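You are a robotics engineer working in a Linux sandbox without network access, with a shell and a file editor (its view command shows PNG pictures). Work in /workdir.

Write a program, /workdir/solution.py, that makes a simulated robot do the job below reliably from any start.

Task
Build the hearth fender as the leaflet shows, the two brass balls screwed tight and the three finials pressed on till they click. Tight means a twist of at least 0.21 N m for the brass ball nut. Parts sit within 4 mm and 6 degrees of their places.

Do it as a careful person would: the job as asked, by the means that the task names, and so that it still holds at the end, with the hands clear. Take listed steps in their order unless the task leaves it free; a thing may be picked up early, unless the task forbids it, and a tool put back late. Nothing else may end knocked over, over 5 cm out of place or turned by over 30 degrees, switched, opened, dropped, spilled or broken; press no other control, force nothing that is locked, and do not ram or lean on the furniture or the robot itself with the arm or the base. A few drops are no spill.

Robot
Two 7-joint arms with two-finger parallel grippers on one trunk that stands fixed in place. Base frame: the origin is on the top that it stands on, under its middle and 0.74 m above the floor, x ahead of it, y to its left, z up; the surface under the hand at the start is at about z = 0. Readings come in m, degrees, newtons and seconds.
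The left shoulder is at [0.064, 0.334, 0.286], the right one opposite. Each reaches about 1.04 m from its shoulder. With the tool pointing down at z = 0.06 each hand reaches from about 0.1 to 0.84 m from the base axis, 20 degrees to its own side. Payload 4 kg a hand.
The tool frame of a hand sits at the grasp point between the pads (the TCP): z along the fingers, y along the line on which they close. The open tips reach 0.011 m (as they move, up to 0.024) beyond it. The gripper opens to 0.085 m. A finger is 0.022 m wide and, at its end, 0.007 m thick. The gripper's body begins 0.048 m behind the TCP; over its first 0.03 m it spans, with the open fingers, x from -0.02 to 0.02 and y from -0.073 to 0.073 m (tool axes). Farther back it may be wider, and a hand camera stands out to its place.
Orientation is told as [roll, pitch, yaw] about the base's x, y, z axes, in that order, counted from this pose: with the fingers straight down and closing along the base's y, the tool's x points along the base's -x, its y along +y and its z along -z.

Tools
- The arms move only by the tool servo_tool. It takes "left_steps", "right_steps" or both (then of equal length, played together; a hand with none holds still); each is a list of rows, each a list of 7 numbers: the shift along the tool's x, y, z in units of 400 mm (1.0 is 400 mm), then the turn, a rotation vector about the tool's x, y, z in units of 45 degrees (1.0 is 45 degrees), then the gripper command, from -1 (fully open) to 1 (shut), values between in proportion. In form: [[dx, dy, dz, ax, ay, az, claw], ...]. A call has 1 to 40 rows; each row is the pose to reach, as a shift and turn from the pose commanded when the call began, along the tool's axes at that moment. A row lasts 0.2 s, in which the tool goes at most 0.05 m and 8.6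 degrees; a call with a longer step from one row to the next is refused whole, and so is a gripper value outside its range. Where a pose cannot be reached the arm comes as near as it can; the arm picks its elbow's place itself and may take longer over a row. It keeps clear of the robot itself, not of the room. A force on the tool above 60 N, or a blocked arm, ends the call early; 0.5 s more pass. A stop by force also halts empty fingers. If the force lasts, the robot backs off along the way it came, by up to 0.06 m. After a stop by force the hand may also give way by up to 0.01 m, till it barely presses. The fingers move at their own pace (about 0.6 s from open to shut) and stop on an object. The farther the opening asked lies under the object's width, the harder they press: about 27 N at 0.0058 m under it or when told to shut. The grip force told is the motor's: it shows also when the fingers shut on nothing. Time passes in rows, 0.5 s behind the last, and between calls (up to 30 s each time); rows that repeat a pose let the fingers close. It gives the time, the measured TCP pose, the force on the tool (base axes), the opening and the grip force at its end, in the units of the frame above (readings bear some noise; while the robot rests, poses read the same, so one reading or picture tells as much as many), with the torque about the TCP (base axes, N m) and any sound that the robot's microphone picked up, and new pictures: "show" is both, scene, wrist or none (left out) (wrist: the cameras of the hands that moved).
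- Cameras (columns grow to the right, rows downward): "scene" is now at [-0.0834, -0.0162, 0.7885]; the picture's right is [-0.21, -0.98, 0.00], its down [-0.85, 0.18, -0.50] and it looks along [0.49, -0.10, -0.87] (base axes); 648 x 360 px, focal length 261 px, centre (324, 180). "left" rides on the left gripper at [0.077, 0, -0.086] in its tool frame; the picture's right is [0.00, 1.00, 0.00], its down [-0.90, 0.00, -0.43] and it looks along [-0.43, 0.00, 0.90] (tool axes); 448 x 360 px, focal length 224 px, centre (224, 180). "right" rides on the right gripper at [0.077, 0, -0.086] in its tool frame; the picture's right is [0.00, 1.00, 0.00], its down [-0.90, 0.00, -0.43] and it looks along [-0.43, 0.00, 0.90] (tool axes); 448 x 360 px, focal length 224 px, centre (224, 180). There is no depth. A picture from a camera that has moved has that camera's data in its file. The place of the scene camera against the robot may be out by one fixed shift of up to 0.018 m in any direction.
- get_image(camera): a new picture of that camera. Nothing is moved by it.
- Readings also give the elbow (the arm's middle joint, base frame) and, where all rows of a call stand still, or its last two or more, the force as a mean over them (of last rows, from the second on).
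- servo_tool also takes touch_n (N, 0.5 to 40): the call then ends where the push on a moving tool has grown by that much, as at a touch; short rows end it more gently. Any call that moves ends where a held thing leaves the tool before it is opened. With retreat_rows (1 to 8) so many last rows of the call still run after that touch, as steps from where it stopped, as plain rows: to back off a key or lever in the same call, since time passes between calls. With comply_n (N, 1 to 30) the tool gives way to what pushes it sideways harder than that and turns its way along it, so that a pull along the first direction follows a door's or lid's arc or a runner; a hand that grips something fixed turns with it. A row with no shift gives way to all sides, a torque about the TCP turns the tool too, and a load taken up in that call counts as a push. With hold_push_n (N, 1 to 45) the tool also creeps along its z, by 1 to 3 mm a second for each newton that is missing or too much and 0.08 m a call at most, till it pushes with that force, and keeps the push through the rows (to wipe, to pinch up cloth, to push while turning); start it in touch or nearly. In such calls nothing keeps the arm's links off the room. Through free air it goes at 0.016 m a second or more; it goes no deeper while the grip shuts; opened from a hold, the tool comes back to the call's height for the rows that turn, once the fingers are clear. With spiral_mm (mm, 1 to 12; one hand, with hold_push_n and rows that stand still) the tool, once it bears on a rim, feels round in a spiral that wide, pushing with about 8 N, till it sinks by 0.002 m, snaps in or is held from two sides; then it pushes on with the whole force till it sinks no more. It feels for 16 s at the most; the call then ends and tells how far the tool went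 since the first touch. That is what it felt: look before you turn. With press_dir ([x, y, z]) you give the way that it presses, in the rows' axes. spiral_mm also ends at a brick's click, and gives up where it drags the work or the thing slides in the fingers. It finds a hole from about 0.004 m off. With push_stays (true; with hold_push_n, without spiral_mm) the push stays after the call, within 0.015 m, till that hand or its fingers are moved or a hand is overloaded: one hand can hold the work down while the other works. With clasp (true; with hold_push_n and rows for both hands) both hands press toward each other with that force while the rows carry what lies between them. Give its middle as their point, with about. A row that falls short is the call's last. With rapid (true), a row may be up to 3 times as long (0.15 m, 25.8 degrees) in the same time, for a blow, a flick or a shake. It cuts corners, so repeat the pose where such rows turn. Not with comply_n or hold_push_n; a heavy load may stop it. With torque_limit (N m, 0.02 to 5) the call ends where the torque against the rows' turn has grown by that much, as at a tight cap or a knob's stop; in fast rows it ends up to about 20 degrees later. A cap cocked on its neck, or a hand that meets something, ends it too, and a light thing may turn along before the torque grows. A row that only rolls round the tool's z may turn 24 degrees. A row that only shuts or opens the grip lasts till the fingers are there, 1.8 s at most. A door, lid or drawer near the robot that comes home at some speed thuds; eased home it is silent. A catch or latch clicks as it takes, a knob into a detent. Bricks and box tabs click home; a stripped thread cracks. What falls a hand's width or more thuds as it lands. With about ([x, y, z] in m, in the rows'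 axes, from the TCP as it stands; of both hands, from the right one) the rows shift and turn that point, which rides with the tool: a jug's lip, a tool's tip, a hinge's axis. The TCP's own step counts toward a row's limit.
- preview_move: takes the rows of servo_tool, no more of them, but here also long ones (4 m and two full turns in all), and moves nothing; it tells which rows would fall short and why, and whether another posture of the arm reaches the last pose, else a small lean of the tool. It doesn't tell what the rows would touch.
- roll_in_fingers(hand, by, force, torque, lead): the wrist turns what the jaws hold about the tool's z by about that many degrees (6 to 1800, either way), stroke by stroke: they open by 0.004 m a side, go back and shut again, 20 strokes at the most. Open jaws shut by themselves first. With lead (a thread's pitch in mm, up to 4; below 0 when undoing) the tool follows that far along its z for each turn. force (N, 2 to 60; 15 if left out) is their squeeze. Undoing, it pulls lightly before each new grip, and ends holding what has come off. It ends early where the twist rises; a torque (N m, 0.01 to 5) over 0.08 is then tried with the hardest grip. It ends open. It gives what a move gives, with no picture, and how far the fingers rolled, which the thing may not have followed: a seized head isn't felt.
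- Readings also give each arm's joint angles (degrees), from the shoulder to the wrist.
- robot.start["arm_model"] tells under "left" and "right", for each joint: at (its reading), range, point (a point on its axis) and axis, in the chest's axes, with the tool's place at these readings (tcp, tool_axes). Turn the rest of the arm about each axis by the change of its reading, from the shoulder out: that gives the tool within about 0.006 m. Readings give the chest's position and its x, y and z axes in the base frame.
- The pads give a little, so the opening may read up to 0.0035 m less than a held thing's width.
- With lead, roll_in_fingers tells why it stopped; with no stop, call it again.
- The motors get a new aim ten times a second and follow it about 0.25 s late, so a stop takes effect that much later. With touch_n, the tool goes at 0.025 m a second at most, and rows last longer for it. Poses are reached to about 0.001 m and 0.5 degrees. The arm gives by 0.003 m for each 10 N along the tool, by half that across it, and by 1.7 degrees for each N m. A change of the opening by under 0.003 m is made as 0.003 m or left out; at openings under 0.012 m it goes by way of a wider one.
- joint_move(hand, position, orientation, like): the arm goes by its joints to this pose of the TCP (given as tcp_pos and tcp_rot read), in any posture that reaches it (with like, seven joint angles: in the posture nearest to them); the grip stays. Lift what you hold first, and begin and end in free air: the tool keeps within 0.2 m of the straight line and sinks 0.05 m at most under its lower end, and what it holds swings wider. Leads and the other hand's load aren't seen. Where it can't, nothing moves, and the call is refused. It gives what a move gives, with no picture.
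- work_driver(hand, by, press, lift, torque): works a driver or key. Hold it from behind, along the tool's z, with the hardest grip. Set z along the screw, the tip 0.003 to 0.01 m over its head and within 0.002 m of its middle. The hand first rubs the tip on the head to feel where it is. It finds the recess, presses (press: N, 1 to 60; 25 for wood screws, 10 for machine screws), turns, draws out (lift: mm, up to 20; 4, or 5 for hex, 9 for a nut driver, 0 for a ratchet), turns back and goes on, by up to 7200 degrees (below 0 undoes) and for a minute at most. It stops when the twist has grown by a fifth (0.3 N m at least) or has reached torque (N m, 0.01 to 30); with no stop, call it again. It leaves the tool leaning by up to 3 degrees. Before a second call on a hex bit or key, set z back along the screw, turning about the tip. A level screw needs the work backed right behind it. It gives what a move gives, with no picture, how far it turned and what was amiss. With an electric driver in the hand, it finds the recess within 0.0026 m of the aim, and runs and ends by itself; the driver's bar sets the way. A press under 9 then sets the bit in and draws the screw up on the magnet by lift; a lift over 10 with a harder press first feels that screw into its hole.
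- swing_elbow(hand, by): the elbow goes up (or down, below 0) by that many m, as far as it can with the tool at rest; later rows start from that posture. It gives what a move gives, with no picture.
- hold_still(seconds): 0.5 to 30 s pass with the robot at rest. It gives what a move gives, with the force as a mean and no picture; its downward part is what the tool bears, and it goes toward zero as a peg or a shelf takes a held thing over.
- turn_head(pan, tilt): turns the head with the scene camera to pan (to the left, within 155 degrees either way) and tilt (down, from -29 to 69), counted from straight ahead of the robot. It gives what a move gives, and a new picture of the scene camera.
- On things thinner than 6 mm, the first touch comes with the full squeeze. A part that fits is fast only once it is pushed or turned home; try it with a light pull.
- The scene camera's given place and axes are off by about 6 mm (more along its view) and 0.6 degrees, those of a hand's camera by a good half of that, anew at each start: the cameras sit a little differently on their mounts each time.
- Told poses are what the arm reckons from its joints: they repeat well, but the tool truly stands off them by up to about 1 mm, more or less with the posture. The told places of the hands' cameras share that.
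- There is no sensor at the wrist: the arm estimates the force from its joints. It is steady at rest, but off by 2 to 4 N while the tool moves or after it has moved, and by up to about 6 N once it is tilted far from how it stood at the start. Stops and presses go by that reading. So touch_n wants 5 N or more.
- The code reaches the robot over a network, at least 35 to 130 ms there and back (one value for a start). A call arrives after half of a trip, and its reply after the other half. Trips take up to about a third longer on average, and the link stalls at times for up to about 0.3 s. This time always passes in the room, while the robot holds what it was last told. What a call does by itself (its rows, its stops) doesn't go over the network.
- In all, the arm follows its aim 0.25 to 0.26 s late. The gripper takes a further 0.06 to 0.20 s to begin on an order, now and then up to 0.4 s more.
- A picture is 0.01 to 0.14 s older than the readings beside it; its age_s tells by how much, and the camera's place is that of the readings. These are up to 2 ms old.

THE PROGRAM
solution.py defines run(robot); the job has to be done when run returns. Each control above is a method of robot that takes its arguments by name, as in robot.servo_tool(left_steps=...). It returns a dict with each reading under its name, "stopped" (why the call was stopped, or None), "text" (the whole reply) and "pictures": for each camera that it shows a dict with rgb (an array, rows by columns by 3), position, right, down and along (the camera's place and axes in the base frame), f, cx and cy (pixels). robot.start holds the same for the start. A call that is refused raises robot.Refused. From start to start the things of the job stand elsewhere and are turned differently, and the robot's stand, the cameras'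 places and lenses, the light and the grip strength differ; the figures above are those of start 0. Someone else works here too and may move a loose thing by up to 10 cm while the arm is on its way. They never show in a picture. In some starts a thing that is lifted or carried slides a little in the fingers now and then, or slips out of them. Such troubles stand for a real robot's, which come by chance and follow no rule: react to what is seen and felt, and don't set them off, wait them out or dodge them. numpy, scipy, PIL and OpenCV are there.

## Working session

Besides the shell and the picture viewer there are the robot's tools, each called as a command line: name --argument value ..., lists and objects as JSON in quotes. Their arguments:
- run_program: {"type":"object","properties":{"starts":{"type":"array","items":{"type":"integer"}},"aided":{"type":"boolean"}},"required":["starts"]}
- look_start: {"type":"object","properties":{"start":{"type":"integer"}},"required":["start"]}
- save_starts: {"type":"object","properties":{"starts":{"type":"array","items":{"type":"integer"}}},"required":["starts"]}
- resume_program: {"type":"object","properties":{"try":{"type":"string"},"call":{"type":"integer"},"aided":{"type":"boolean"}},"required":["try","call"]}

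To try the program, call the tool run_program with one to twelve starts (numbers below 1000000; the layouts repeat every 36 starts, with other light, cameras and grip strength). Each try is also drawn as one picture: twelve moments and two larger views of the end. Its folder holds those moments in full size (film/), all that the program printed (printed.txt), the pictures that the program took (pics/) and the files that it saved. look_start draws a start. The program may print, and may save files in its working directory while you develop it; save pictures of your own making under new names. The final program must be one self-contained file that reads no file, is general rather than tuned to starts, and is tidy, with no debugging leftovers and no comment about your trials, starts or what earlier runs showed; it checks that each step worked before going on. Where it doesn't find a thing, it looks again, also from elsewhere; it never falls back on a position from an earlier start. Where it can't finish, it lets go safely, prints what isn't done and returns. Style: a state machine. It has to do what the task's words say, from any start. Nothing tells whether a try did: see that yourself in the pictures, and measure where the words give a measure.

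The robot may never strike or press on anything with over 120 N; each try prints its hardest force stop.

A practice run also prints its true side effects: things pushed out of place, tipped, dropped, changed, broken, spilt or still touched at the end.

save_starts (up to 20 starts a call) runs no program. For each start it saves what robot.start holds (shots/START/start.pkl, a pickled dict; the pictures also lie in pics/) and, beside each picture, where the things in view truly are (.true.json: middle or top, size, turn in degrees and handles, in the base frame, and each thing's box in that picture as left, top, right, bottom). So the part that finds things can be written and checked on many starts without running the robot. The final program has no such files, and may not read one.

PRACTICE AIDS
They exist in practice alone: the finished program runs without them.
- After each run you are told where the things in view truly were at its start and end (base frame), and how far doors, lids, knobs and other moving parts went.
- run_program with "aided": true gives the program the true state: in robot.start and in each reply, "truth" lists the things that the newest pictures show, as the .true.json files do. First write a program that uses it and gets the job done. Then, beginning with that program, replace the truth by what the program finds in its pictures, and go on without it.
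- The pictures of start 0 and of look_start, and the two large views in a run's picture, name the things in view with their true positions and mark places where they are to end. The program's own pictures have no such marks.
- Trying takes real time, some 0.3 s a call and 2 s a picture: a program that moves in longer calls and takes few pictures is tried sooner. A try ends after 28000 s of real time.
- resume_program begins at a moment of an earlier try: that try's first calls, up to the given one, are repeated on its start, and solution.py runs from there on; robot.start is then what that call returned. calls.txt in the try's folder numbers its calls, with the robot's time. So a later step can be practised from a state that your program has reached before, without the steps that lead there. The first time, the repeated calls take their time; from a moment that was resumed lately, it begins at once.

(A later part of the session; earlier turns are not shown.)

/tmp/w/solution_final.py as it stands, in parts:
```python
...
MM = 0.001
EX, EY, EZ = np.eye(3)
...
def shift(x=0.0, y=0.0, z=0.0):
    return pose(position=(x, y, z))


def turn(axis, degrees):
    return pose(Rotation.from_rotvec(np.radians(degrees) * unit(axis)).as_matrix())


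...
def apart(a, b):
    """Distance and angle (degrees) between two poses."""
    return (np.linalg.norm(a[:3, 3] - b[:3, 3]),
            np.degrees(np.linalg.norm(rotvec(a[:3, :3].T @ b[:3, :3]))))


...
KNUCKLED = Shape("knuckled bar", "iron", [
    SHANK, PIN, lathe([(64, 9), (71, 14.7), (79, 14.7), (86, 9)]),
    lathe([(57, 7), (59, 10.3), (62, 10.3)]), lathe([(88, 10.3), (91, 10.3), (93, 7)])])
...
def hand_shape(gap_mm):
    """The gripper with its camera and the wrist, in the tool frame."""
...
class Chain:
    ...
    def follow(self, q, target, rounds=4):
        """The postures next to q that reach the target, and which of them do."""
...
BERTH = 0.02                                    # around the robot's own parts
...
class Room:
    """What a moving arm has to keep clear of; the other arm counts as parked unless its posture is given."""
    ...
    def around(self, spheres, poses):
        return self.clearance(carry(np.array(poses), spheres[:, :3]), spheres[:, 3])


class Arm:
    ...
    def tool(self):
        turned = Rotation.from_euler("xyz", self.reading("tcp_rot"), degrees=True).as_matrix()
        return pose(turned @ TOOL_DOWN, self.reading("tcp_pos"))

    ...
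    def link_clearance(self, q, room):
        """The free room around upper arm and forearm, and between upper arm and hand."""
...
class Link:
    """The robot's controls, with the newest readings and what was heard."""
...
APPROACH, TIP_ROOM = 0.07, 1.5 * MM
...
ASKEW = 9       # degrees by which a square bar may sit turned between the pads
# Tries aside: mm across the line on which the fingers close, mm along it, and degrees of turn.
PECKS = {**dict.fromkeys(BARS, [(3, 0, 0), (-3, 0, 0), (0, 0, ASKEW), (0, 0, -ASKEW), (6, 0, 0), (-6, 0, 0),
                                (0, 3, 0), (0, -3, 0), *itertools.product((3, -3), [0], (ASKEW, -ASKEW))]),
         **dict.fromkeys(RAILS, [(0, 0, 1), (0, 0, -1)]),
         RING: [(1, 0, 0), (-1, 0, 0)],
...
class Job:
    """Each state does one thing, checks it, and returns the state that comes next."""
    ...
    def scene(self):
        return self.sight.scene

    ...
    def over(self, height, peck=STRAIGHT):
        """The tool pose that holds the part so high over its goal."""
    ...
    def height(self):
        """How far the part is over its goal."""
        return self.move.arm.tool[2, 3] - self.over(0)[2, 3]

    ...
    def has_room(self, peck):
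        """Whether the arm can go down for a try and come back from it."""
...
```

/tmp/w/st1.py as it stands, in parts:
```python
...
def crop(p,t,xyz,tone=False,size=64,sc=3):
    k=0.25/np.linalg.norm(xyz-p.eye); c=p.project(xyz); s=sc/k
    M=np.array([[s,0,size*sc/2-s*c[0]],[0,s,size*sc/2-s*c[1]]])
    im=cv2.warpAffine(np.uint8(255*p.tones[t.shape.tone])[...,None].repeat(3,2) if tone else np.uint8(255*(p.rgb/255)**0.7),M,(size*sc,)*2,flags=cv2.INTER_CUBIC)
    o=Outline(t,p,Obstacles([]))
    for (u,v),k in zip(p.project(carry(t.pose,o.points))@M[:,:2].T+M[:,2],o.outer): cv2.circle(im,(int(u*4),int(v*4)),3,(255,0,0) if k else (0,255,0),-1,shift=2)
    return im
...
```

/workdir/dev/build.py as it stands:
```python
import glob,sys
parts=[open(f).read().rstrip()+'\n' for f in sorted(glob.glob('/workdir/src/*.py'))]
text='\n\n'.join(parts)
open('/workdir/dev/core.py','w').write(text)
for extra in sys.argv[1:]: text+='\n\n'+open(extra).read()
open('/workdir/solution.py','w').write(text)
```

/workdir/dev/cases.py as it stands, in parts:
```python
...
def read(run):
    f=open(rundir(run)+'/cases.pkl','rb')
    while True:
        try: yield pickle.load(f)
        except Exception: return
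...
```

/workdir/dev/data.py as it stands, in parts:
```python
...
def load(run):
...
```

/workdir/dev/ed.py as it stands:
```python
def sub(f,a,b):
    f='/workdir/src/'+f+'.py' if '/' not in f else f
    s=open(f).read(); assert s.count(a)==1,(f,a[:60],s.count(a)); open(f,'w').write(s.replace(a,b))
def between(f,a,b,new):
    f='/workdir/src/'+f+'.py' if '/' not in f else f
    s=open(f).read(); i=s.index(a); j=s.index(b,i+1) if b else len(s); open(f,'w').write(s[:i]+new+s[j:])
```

View /workdir/runs/033_start297/film.png

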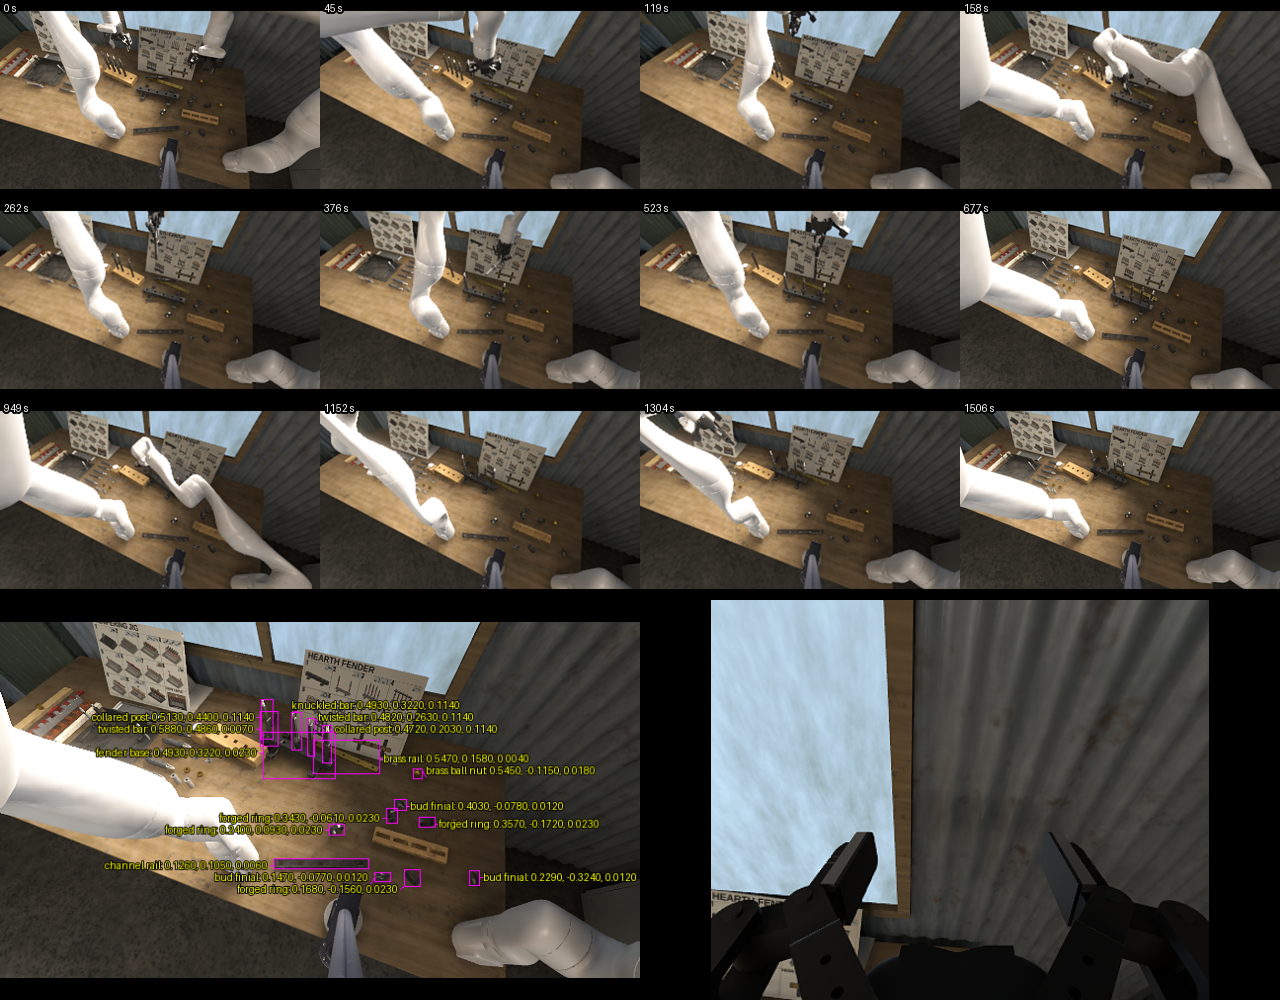

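```bash
cd /workdir && rm -rf runs/033*/pics && cp /tmp/w/solution_final.py solution.py && cat >> solution.py <<'E'


import time
_lower, _room, _grip, _verify, _ask = Job.lower, Job.has_room, Job.grip, Job.verify, Link.ask
_state = {"turned": False}


class Done(Exception):
    pass


def _l(self, peck):
    _lower(self, peck)
    print("  peck", self.move.part.shape.name, bool(self.move.slot), peck, "height", round(self.height() / MM, 1),
          "gap", round(self.move.arm.gap / MM, 1), "tool z", self.move.arm.tool[:3, 2].round(2), flush=True)


def _r(self, peck):
    ok = _room(self, peck)
    print("  room", peck, ok, flush=True)
    return ok


def _g(self):
    state = _grip(self)
    if self.move.part.shape is KNUCKLED and not _state["turned"]:
        self.move.arm.load.pose = self.move.arm.load.pose @ turn(EZ, -10)
        _state["turned"] = True
        print("  belief turned", flush=True)
    return state


def _v(self):
    state = _verify(self)
    if _state["turned"]:
        print("  verified; suspects", self.suspects)
        raise Done
    return state


def _a(self, control, **arguments):
    if time.time() - _state["t0"] > 840:
        print("  time cap")
        raise Done
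    return _ask(self, control, **arguments)


Job.lower, Job.has_room, Job.grip, Job.verify, Link.ask = _l, _r, _g, _v, _a


def run(robot):
    _state["t0"] = time.time()
    try:
        Job(robot).run()
    except Done:
        pass
E
python3 -c "import ast;ast.parse(open('solution.py').read())"; head -3 runs/032_start297/calls.txt
```

```text
1 8.7 s joint_move
2 16.3 s joint_move
3 17.9 s turn_head
```

resume_program --try "032_start297" --call 1 --aided false

```text
start 297: the program ran to its end; ended at 401 s after 160 calls; force stops 0; side effects: none; picture: runs/034_start297/film.png
truly, at the start (base frame, m): fender base middle [0.36, 0.165, 0.023], turned -90.0 degrees; collared post middle [0.46, 0.517, 0.106], turned -103.0 degrees; twisted bar middle [0.471, 0.564, 0.106], turned -103.0 degrees; knuckled bar middle [0.502, 0.193, 0.019], turned 17.0 degrees; twisted bar middle [0.438, 0.424, 0.106], turned -103.0 degrees; collared post middle [0.449, 0.47, 0.106], turned -103.0 degrees; channel rail middle [0.126, 0.105, 0.006], turned -71.0 degrees; brass rail middle [0.476, 0.145, 0.004], turned -97.0 degrees; forged ring middle [0.343, -0.061, 0.023], turned -140.0 degrees; forged ring middle [0.24, 0.093, 0.023], turned -48.0 degrees; forged ring middle [0.357, -0.172, 0.023], turned 107.0 degrees; forged ring middle [0.168, -0.156, 0.023], turned 55.0 degrees; brass ball nut middle [0.545, -0.115, 0.018], turned -130.0 degrees; bud finial middle [0.229, -0.324, 0.012], turned -159.0 degrees; bud finial middle [0.403, -0.078, 0.012], turned -118.0 degrees; bud finial middle [0.147, -0.077, 0.012], turned 110.0 degrees
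truly, at the end (base frame, m): fender base middle [0.36, 0.165, 0.023], turned -90.0 degrees; collared post middle [0.36, 0.045, 0.114], turned 180.0 degrees; knuckled bar middle [0.502, 0.193, 0.019], turned 17.0 degrees; twisted bar middle [0.438, 0.424, 0.106], turned -103.0 degrees; collared post middle [0.36, 0.285, 0.114], turned -90.0 degrees; channel rail middle [0.126, 0.105, 0.006], turned -71.0 degrees; brass rail middle [0.476, 0.145, 0.004], turned -97.0 degrees; forged ring middle [0.343, -0.061, 0.023], turned -140.0 degrees; forged ring middle [0.24, 0.093, 0.023], turned -48.0 degrees; forged ring middle [0.357, -0.172, 0.023], turned 107.0 degrees; forged ring middle [0.168, -0.156, 0.023], turned 55.0 degrees; brass ball nut middle [0.545, -0.115, 0.018], turned -130.0 degrees; bud finial middle [0.229, -0.324, 0.012], turned -159.0 degrees; bud finial middle [0.403, -0.078, 0.012], turned -118.0 degrees; bud finial middle [0.147, -0.077, 0.012], turned 110.0 degrees; brass ball nut middle [0.385, -0.257, 0.018], turned -75.0 degrees
  peck collared post True (0, 0, 0) height 0.5 gap 12.1 tool z [ 0.   -0.01 -1.  ]
Step 2: a collared post is in place
  peck collared post True (0, 0, 0) height 0.4 gap 12.1 tool z [ 0.  0. -1.]
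Step 2: a collared post is in place
  belief turned
  verified; suspects []
```

```bash
cd /workdir && cp solution.py /tmp/w/solution_test.py && cp /tmp/w/solution_final.py solution.py && tail -34 runs/034_start297/calls.txt | awk '{printf "%s %s %s; ", $1,$2,$4}'; python3 - <<'E'
from PIL import Image, ImageDraw
import glob,os
fs=sorted(glob.glob("runs/034_start297/pics/*.png"),key=lambda f:int(os.path.basename(f).split('_')[0]))[-4:]
W=Image.new("RGB",(448*4,360))
for i,f in enumerate(fs):
    im=Image.open(f).convert("RGB").resize((448,360)); ImageDraw.Draw(im).text((4,4),os.path.basename(f),fill=(255,255,0)); W.paste(im,(448*i,0))
W.save("/tmp/w/m/t4.png")
E
```

```text
128 347.4 servo_tool; 129 348.6 servo_tool; 130 352.4 servo_tool; 131 352.5 get_image; 132 354.3 servo_tool; 133 362.4 joint_move; 134 362.5 get_image; 135 365.3 servo_tool; 136 366.9 joint_move; 137 369.4 joint_move; 138 370.4 servo_tool; 139 370.4 preview_move; 140 370.4 get_image; 141 371.5 servo_tool; 142 374.2 servo_tool; 143 375.1 servo_tool; 144 376.3 servo_tool; 145 379.2 servo_tool; 146 380.9 joint_move; 147 382.1 joint_move; 148 383.1 servo_tool; 149 383.1 preview_move; 150 383.2 preview_move; 151 384.5 servo_tool; 152 384.6 get_image; 153 386.0 servo_tool; 154 389.5 servo_tool; 155 390.7 servo_tool; 156 394.5 servo_tool; 157 394.6 get_image; 158 396.3 servo_tool; 159 398.8 joint_move; 160 401.0 joint_move; 161 401.1 get_image; 
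```

View /tmp/w/m/t4.png

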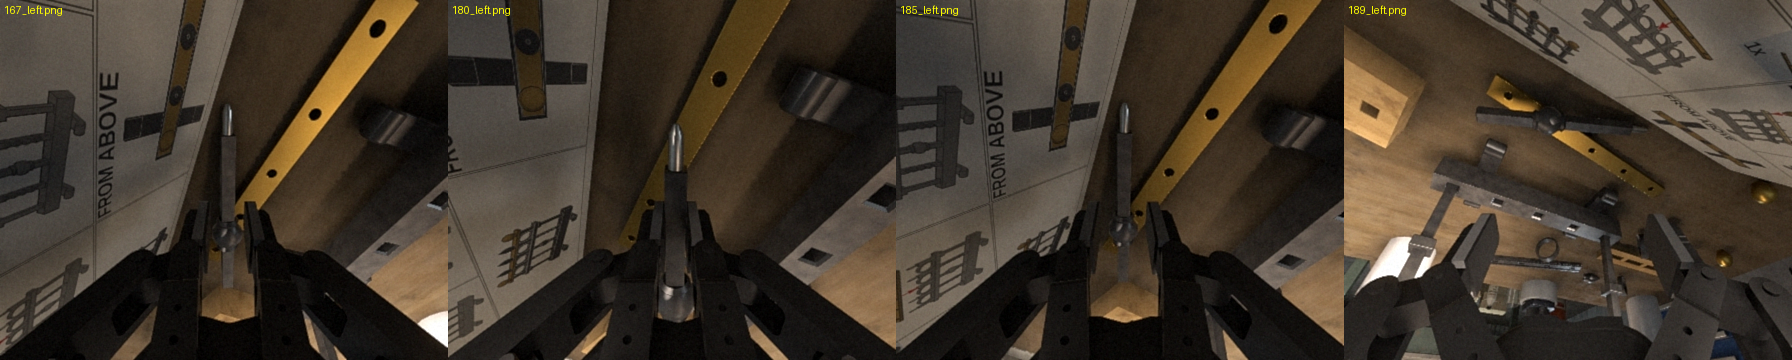

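```bash
cd /workdir && rm -rf runs/034*/pics && python3 - <<'E'
import sys; sys.path[:0]=['dev']
from ed import *
sub('h_job','''[(3, 0, 0), (-3, 0, 0), (0, 0, ASKEW), (0, 0, -ASKEW), (6, 0, 0), (-6, 0, 0),
                                (0, 3, 0), (0, -3, 0), *itertools.product((3, -3), [0], (ASKEW, -ASKEW))]),
''','''[(3, 0, 0), (-3, 0, 0), (6, 0, 0), (-6, 0, 0), (0, 3, 0), (0, -3, 0),
                                *itertools.product((0, 3, -3), [0], (ASKEW, -ASKEW))]),
''')
E
python3 dev/build.py && cp solution.py /tmp/w/solution_final.py && cat >> solution.py <<'E'


import time
_lower, _room, _insert, _verify, _ask = Job.lower, Job.has_room, Job.insert, Job.verify, Link.ask
_state = {"turned": False}


class Done(Exception):
    pass


def _l(self, peck):
    _lower(self, peck)
    print("  peck", self.move.part.shape.name, bool(self.move.slot), peck, "height", round(self.height() / MM, 1),
          "off", np.round(apart(self.move.arm.tool, self.over(self.height(), peck)), 4),
          "tool z", self.move.arm.tool[:3, 2].round(2), flush=True)


def _r(self, peck):
    ok = _room(self, peck)
    arm, down = self.move.arm, self.over(0, peck)
    room = Room(arm, self.scene.things, self.scene, berth=BERTH / 2)
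    way = [self.over(self.move.entry, peck), down, down @ shift(z=-APPROACH)]
    q, reached = arm.chain.follow(arm.q[None], down)
    print("  room", peck, ok, room.around(hand_shape(round(self.put.opening / MM)).spheres, way).round(4), reached,
          arm.link_clearance(q, room).round(4), flush=True)
    return ok


def _i(self):
    if self.move.part.shape is KNUCKLED and not _state["turned"]:
        self.has_room((0, 0, 0))
        way = 9 if self.has_room((0, 0, 9)) else -9
        self.has_room((0, 0, -9))
        self.move.arm.load.pose = self.move.arm.load.pose @ turn(EZ, -way)
        _state["turned"] = True
        print("  belief turned", way, flush=True)
    return _insert(self)


def _v(self):
    state = _verify(self)
    if _state["turned"]:
        print("  verified; suspects", self.suspects)
        raise Done
    return state


def _a(self, control, **arguments):
    if time.time() - _state["t0"] > 690:
        print("  time cap")
        raise Done
    return _ask(self, control, **arguments)


Job.lower, Job.has_room, Job.insert, Job.verify, Link.ask = _l, _r, _i, _v, _a


def run(robot):
    _state["t0"] = time.time()
    try:
        Job(robot).run()
    except Done:
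        pass
E
python3 -c "import ast;ast.parse(open('solution.py').read())"
```

```text
(no output)
```

resume_program --try "032_start297" --call 1 --aided false

```text
start 297: the program ran to its end; ended at 448 s after 173 calls; force stops 0; side effects: none; picture: runs/035_start297/film.png
truly, at the start (base frame, m): fender base middle [0.36, 0.165, 0.023], turned -90.0 degrees; collared post middle [0.46, 0.517, 0.106], turned -103.0 degrees; twisted bar middle [0.471, 0.564, 0.106], turned -103.0 degrees; knuckled bar middle [0.502, 0.193, 0.019], turned 17.0 degrees; twisted bar middle [0.438, 0.424, 0.106], turned -103.0 degrees; collared post middle [0.449, 0.47, 0.106], turned -103.0 degrees; channel rail middle [0.126, 0.105, 0.006], turned -71.0 degrees; brass rail middle [0.476, 0.145, 0.004], turned -97.0 degrees; forged ring middle [0.343, -0.061, 0.023], turned -140.0 degrees; forged ring middle [0.24, 0.093, 0.023], turned -48.0 degrees; forged ring middle [0.357, -0.172, 0.023], turned 107.0 degrees; forged ring middle [0.168, -0.156, 0.023], turned 55.0 degrees; brass ball nut middle [0.545, -0.115, 0.018], turned -130.0 degrees; bud finial middle [0.229, -0.324, 0.012], turned -159.0 degrees; bud finial middle [0.403, -0.078, 0.012], turned -118.0 degrees; bud finial middle [0.147, -0.077, 0.012], turned 110.0 degrees
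truly, at the end (base frame, m): fender base middle [0.36, 0.165, 0.023], turned -90.0 degrees; collared post middle [0.36, 0.045, 0.114], turned -180.0 degrees; twisted bar middle [0.471, 0.564, 0.106], turned -103.0 degrees; knuckled bar middle [0.459, 0.517, 0.106], turned 84.0 degrees; twisted bar middle [0.438, 0.424, 0.106], turned -103.0 degrees; collared post middle [0.36, 0.285, 0.114], turned -90.0 degrees; channel rail middle [0.126, 0.105, 0.006], turned -71.0 degrees; brass rail middle [0.476, 0.145, 0.004], turned -97.0 degrees; forged ring middle [0.343, -0.061, 0.023], turned -140.0 degrees; forged ring middle [0.24, 0.093, 0.023], turned -48.0 degrees; forged ring middle [0.357, -0.172, 0.023], turned 107.0 degrees; forged ring middle [0.168, -0.156, 0.023], turned 55.0 degrees; brass ball nut middle [0.545, -0.115, 0.018], turned -130.0 degrees; bud finial middle [0.229, -0.324, 0.012], turned -159.0 degrees; bud finial middle [0.403, -0.078, 0.012], turned -118.0 degrees; bud finial middle [0.147, -0.077, 0.012], turned 110.0 degrees
  peck collared post True (0, 0, 0) height 0.5 off [0.0005 0.4317] tool z [-0.  0. -1.]
Step 2: a collared post is in place
  peck collared post True (0, 0, 0) height 0.1 off [0.0006 0.4905] tool z [ 0.   -0.01 -1.  ]
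Step 2: a collared post is in place
  room (0, 0, 0) True [0.0168 0.0167 0.04  ] [ True] [0.04]
  room (0, 0, 9) True [0.0168 0.0167 0.04  ] [ True] [0.04]
  room (0, 0, -9) True [0.0157 0.0157 0.04  ] [ True] [0.04]
  belief turned 9
  peck knuckled bar False (0, 0, 0) height 26.8 off [0.0007 0.4446] tool z [ 1.   -0.07 -0.  ]
  verified; suspects []
```

```bash
cd /workdir && cp /tmp/w/solution_final.py solution.py && tail -3 solution.py && diff /tmp/w/solution_032.py solution.py
```

```text
def run(robot):
    Job(robot).run()
2342a2343
> ASKEW = 9       # degrees by which a square bar may sit turned between the pads
2344c2345,2346
< PECKS = {**dict.fromkeys(BARS, [(3, 0, 0), (-3, 0, 0), (6, 0, 0), (-6, 0, 0), (0, 3, 0), (0, -3, 0)]),
---
> PECKS = {**dict.fromkeys(BARS, [(3, 0, 0), (-3, 0, 0), (6, 0, 0), (-6, 0, 0), (0, 3, 0), (0, -3, 0),
>                                 *itertools.product((0, 3, -3), [0], (ASKEW, -ASKEW))]),
2656a2659,2667
>     def has_room(self, peck):
>         """Whether the arm can go down for a try and come back from it."""
>         arm, down = self.move.arm, self.over(0, peck)
>         room = Room(arm, self.scene.things, self.scene, berth=BERTH / 2)
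>         way = [self.over(self.move.entry, peck), down, down @ shift(z=-APPROACH)]
>         q, reached = arm.chain.follow(arm.q[None], down)
>         return (room.around(hand_shape(round(self.put.opening / MM)).spheres, way).min() > MARGINS[-1]
>                 and reached[0] and arm.link_clearance(q, room)[0] > 0)
> 
2658c2669
<         """Lower the part; where it stays high, feel for the way in, or try a little aside."""
---
>         """Lower the part; where it stays high, feel for the way in, or try a little aside or turned."""
2662a2674,2675
>             if abs(peck[2]) == ASKEW and not self.has_room(peck):
>                 continue
```

run_program --starts '[339,343]' --aided false

```text
start 339: the program ran to its end; ended at 1772 s after 686 calls; force stops 0; side effects: none; picture: runs/036_start339/film.png
truly, at the start (base frame, m): fender base middle [0.357, 0.056, 0.023], turned -95.0 degrees; collared post middle [0.339, 0.413, 0.106], turned -93.0 degrees; twisted bar middle [0.341, 0.461, 0.106], turned -93.0 degrees; knuckled bar middle [0.477, 0.337, 0.013], turned 5.0 degrees; twisted bar middle [0.333, 0.317, 0.106], turned -93.0 degrees; collared post middle [0.336, 0.365, 0.106], turned -93.0 degrees; channel rail middle [0.181, 0.22, 0.006], turned 109.0 degrees; brass rail middle [0.483, 0.08, 0.004], turned -93.0 degrees; forged ring middle [0.459, -0.368, 0.023], turned -108.0 degrees; forged ring middle [0.477, -0.121, 0.023], turned 13.0 degrees; forged ring middle [0.345, -0.345, 0.023], turned 36.0 degrees; forged ring middle [0.177, -0.239, 0.023], turned -10.0 degrees; brass ball nut middle [0.564, -0.247, 0.018], turned -13.0 degrees; bud finial middle [0.374, -0.412, 0.012], turned -166.0 degrees; bud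 finial middle [0.145, 0.0, 0.012], turned -81.0 degrees; bud finial middle [0.135, -0.078, 0.012], turned 113.0 degrees
truly, at the end (base frame, m): fender base middle [0.357, 0.056, 0.023], turned -95.0 degrees; collared post middle [0.367, 0.176, 0.114], turned -97.0 degrees; twisted bar middle [0.362, 0.116, 0.114], turned 175.0 degrees; knuckled bar middle [0.356, 0.056, 0.114], turned 86.0 degrees; twisted bar middle [0.352, -0.004, 0.114], turned 175.0 degrees; collared post middle [0.347, -0.063, 0.114], turned 172.0 degrees; channel rail middle [0.357, 0.056, 0.14], turned 85.0 degrees; brass rail middle [0.357, 0.056, 0.194], turned -95.0 degrees; forged ring middle [0.357, 0.026, 0.166], turned -95.0 degrees; forged ring middle [0.365, 0.146, 0.166], turned 85.0 degrees; forged ring middle [0.359, 0.086, 0.165], turned 85.0 degrees; forged ring middle [0.352, -0.034, 0.165], turned -95.0 degrees; brass ball nut middle [0.367, 0.176, 0.215], turned -72.0 degrees; bud finial middle [0.356, 0.057, 0.219], turned -158.0 degrees; bud finial middle [0.362, 0.116, 0.219], turned 177.0 degrees; bud finial middle [0.352, -0.004, 0.219], turned -171.0 degrees
Step 2: a collared post is in place
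Step 2: a collared post is in place
Setback: the fender is not where it was
Step 3: a knuckled bar is in place
Step 3: a twisted bar is in place
Step 3: a twisted bar is in place
Step 4: a channel rail is in place
Step 5: a forged ring is in place
Step 5: a forged ring is in place
Step 5: a forged ring is in place
Step 5: a forged ring is in place
Step 6: a brass rail is in place
Step 7: a brass ball nut is in place
Step 7: a brass ball nut is in place
Step 8: a bud finial is in place
Step 8: a bud finial is in place
Step 8: a bud finial is in place
The fender is built.

start 343: the program ran to its end; ended at 1802 s after 708 calls; force stops 0; side effects: none; picture: runs/036_start343/film.png
truly, at the start (base frame, m): fender base middle [0.531, -0.03, 0.023], turned 180.0 degrees; collared post middle [0.873, -0.112, 0.106], turned 158.0 degrees; twisted bar middle [0.917, -0.13, 0.106], turned 158.0 degrees; knuckled bar middle [0.76, 0.244, 0.013], turned 165.0 degrees; twisted bar middle [0.784, -0.076, 0.106], turned 158.0 degrees; collared post middle [0.828, -0.094, 0.106], turned 158.0 degrees; channel rail middle [0.57, 0.093, 0.006], turned -172.0 degrees; brass rail middle [0.51, -0.145, 0.004], turned -179.0 degrees; forged ring middle [0.174, -0.187, 0.023], turned 3.0 degrees; forged ring middle [0.339, -0.065, 0.023], turned 66.0 degrees; forged ring middle [0.209, -0.126, 0.023], turned -81.0 degrees; forged ring middle [0.089, 0.011, 0.023], turned -122.0 degrees; brass ball nut middle [0.277, -0.061, 0.018], turned 34.0 degrees; bud finial middle [0.596, 0.216, 0.012], turned 85.0 degrees; bud finial middle [0.39, 0.118, 0.012], turned 104.0 degrees; bud finial middle [0.276, -0.13, 0.012], turned 179.0 degrees
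truly, at the end (base frame, m): fender base middle [0.531, -0.03, 0.023], turned 180.0 degrees; collared post middle [0.65, -0.031, 0.114], turned 178.0 degrees; twisted bar middle [0.591, -0.031, 0.114], turned -90.0 degrees; knuckled bar middle [0.531, -0.03, 0.114], turned 0.0 degrees; twisted bar middle [0.47, -0.031, 0.114], turned 179.0 degrees; collared post middle [0.411, -0.03, 0.114], turned 177.0 degrees; channel rail middle [0.53, -0.03, 0.14], turned 180.0 degrees; brass rail middle [0.53, -0.031, 0.194], turned 180.0 degrees; forged ring middle [0.561, -0.033, 0.166], turned 180.0 degrees; forged ring middle [0.501, -0.033, 0.166], turned 0.0 degrees; forged ring middle [0.621, -0.033, 0.165], turned 179.0 degrees; brass ball nut middle [0.411, -0.03, 0.215], turned 8.0 degrees; bud finial middle [0.47, -0.031, 0.219], turned 90.0 degrees; bud finial middle [0.591, -0.032, 0.219], turned 89.0 degrees; bud finial middle [0.531, -0.03, 0.219], turned -165.0 degrees; brass ball nut middle [0.65, -0.032, 0.215], turned 47.0 degrees
Step 2: a collared post is in place
Step 2: a collared post is in place
Step 3: a knuckled bar is in place
Step 3: a twisted bar is in place
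Setback: the twisted bar is not where it was
Step 3: a twisted bar is in place
Step 4: a channel rail is in place
Step 5: a forged ring is in place
Step 5: a forged ring is in place
Step 5: a forged ring is in place
Step 5: a forged ring is in place
Step 6: a brass rail is in place
Step 7: a brass ball nut is in place
Step 7: a brass ball nut is in place
Step 8: a bud finial is in place
Step 8: a bud finial is in place
Step 8: a bud finial is in place
The fender is built.
```

```bash
cd /workdir && cmp solution.py runs/036_start339/solution.py && echo same && timeout 20 python3 - <<'E'
from PIL import Image, ImageDraw
import glob,os
W=Image.new("RGB",(448*4,360*3))
def num(f): return int(os.path.basename(f).split('_')[0])
tiles=[]
for s in (339,343):
    im=Image.open(glob.glob(f"runs/036_start{s}/film/11_*.png")[0]).convert("RGB")
    tiles.append((f"{s} end",im.crop((170,10,470,251))))
for run in ("036_start343","032_start301","032_start307"):
    fs=[f for f in sorted(glob.glob(f"runs/{run}/pics/*.png"),key=num) if 'scene' not in f]
    for f in (fs[-1],fs[-3],fs[-5]): tiles.append((run+os.path.basename(f),Image.open(f).convert("RGB")))
for i,(t,im) in enumerate(tiles):
    im=im.resize((448,360)); ImageDraw.Draw(im).text((4,4),t,fill=(255,255,0)); W.paste(im,(448*(i%4),360*(i//4)))
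W.save("/tmp/w/m/fin.png")
E
```

```text
same
```

View /tmp/w/m/fin.png

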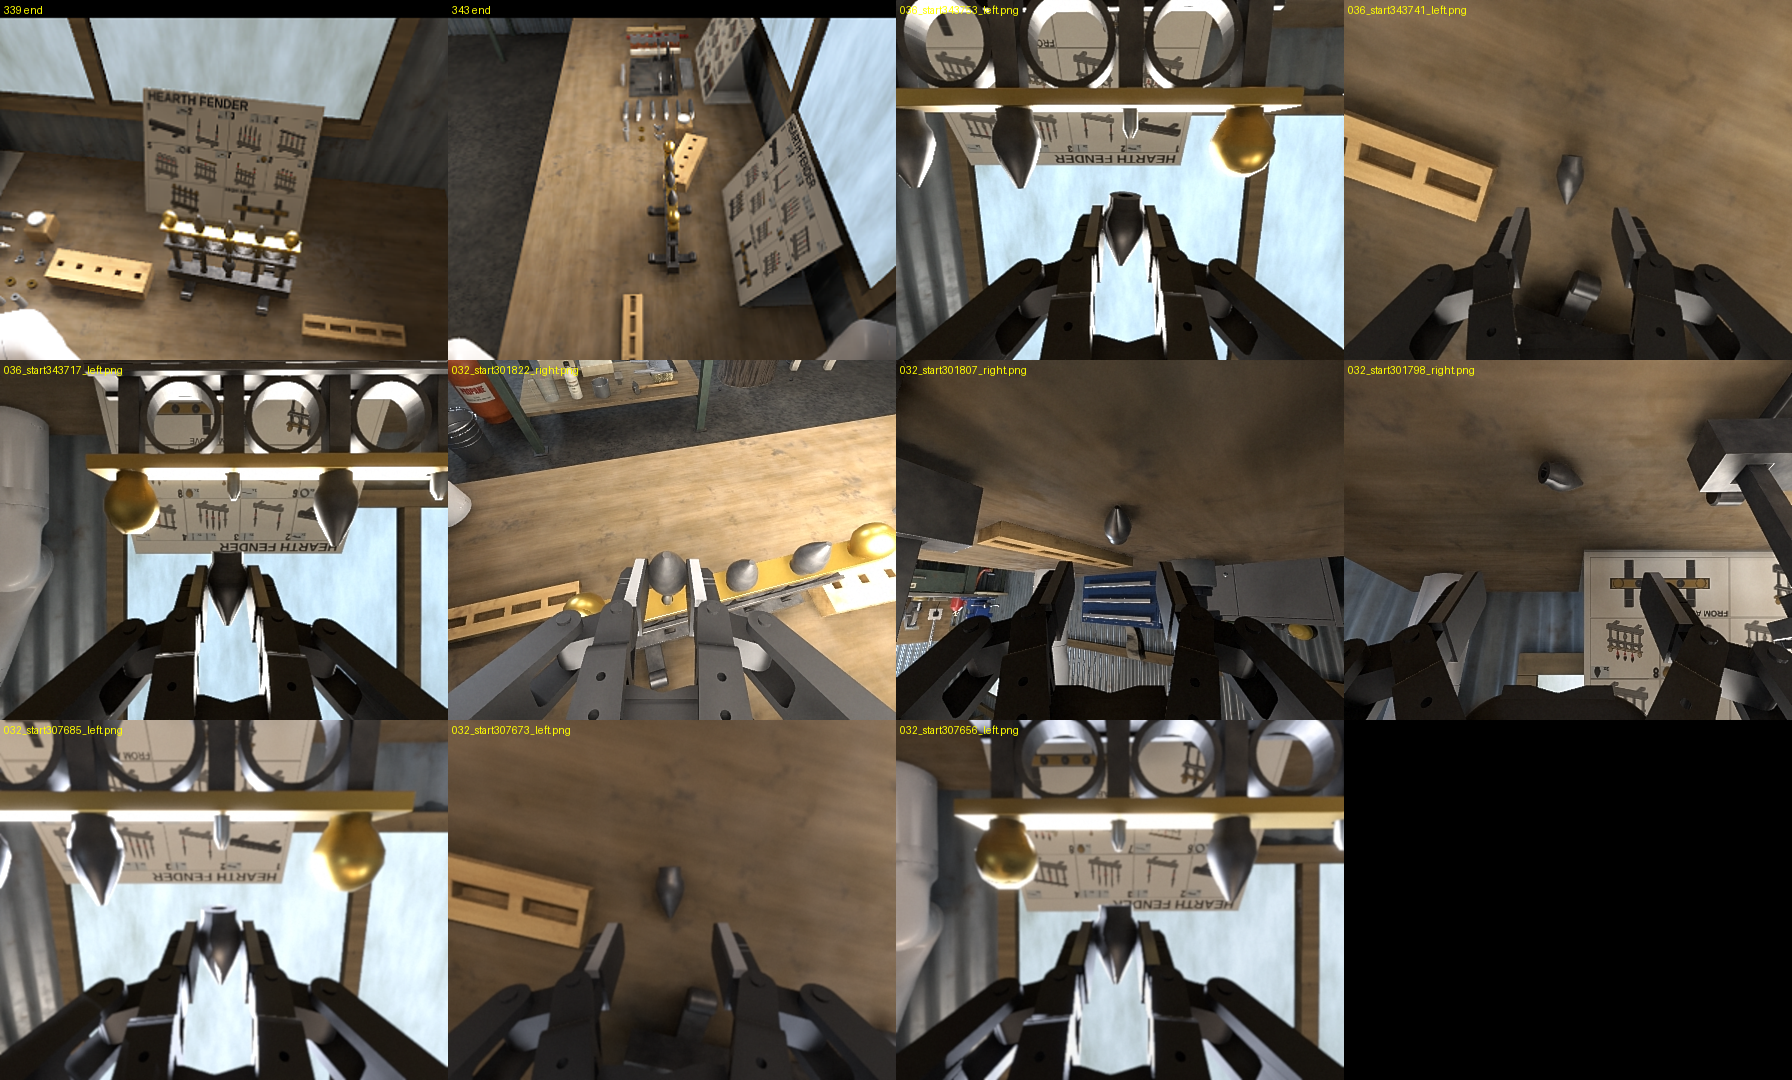

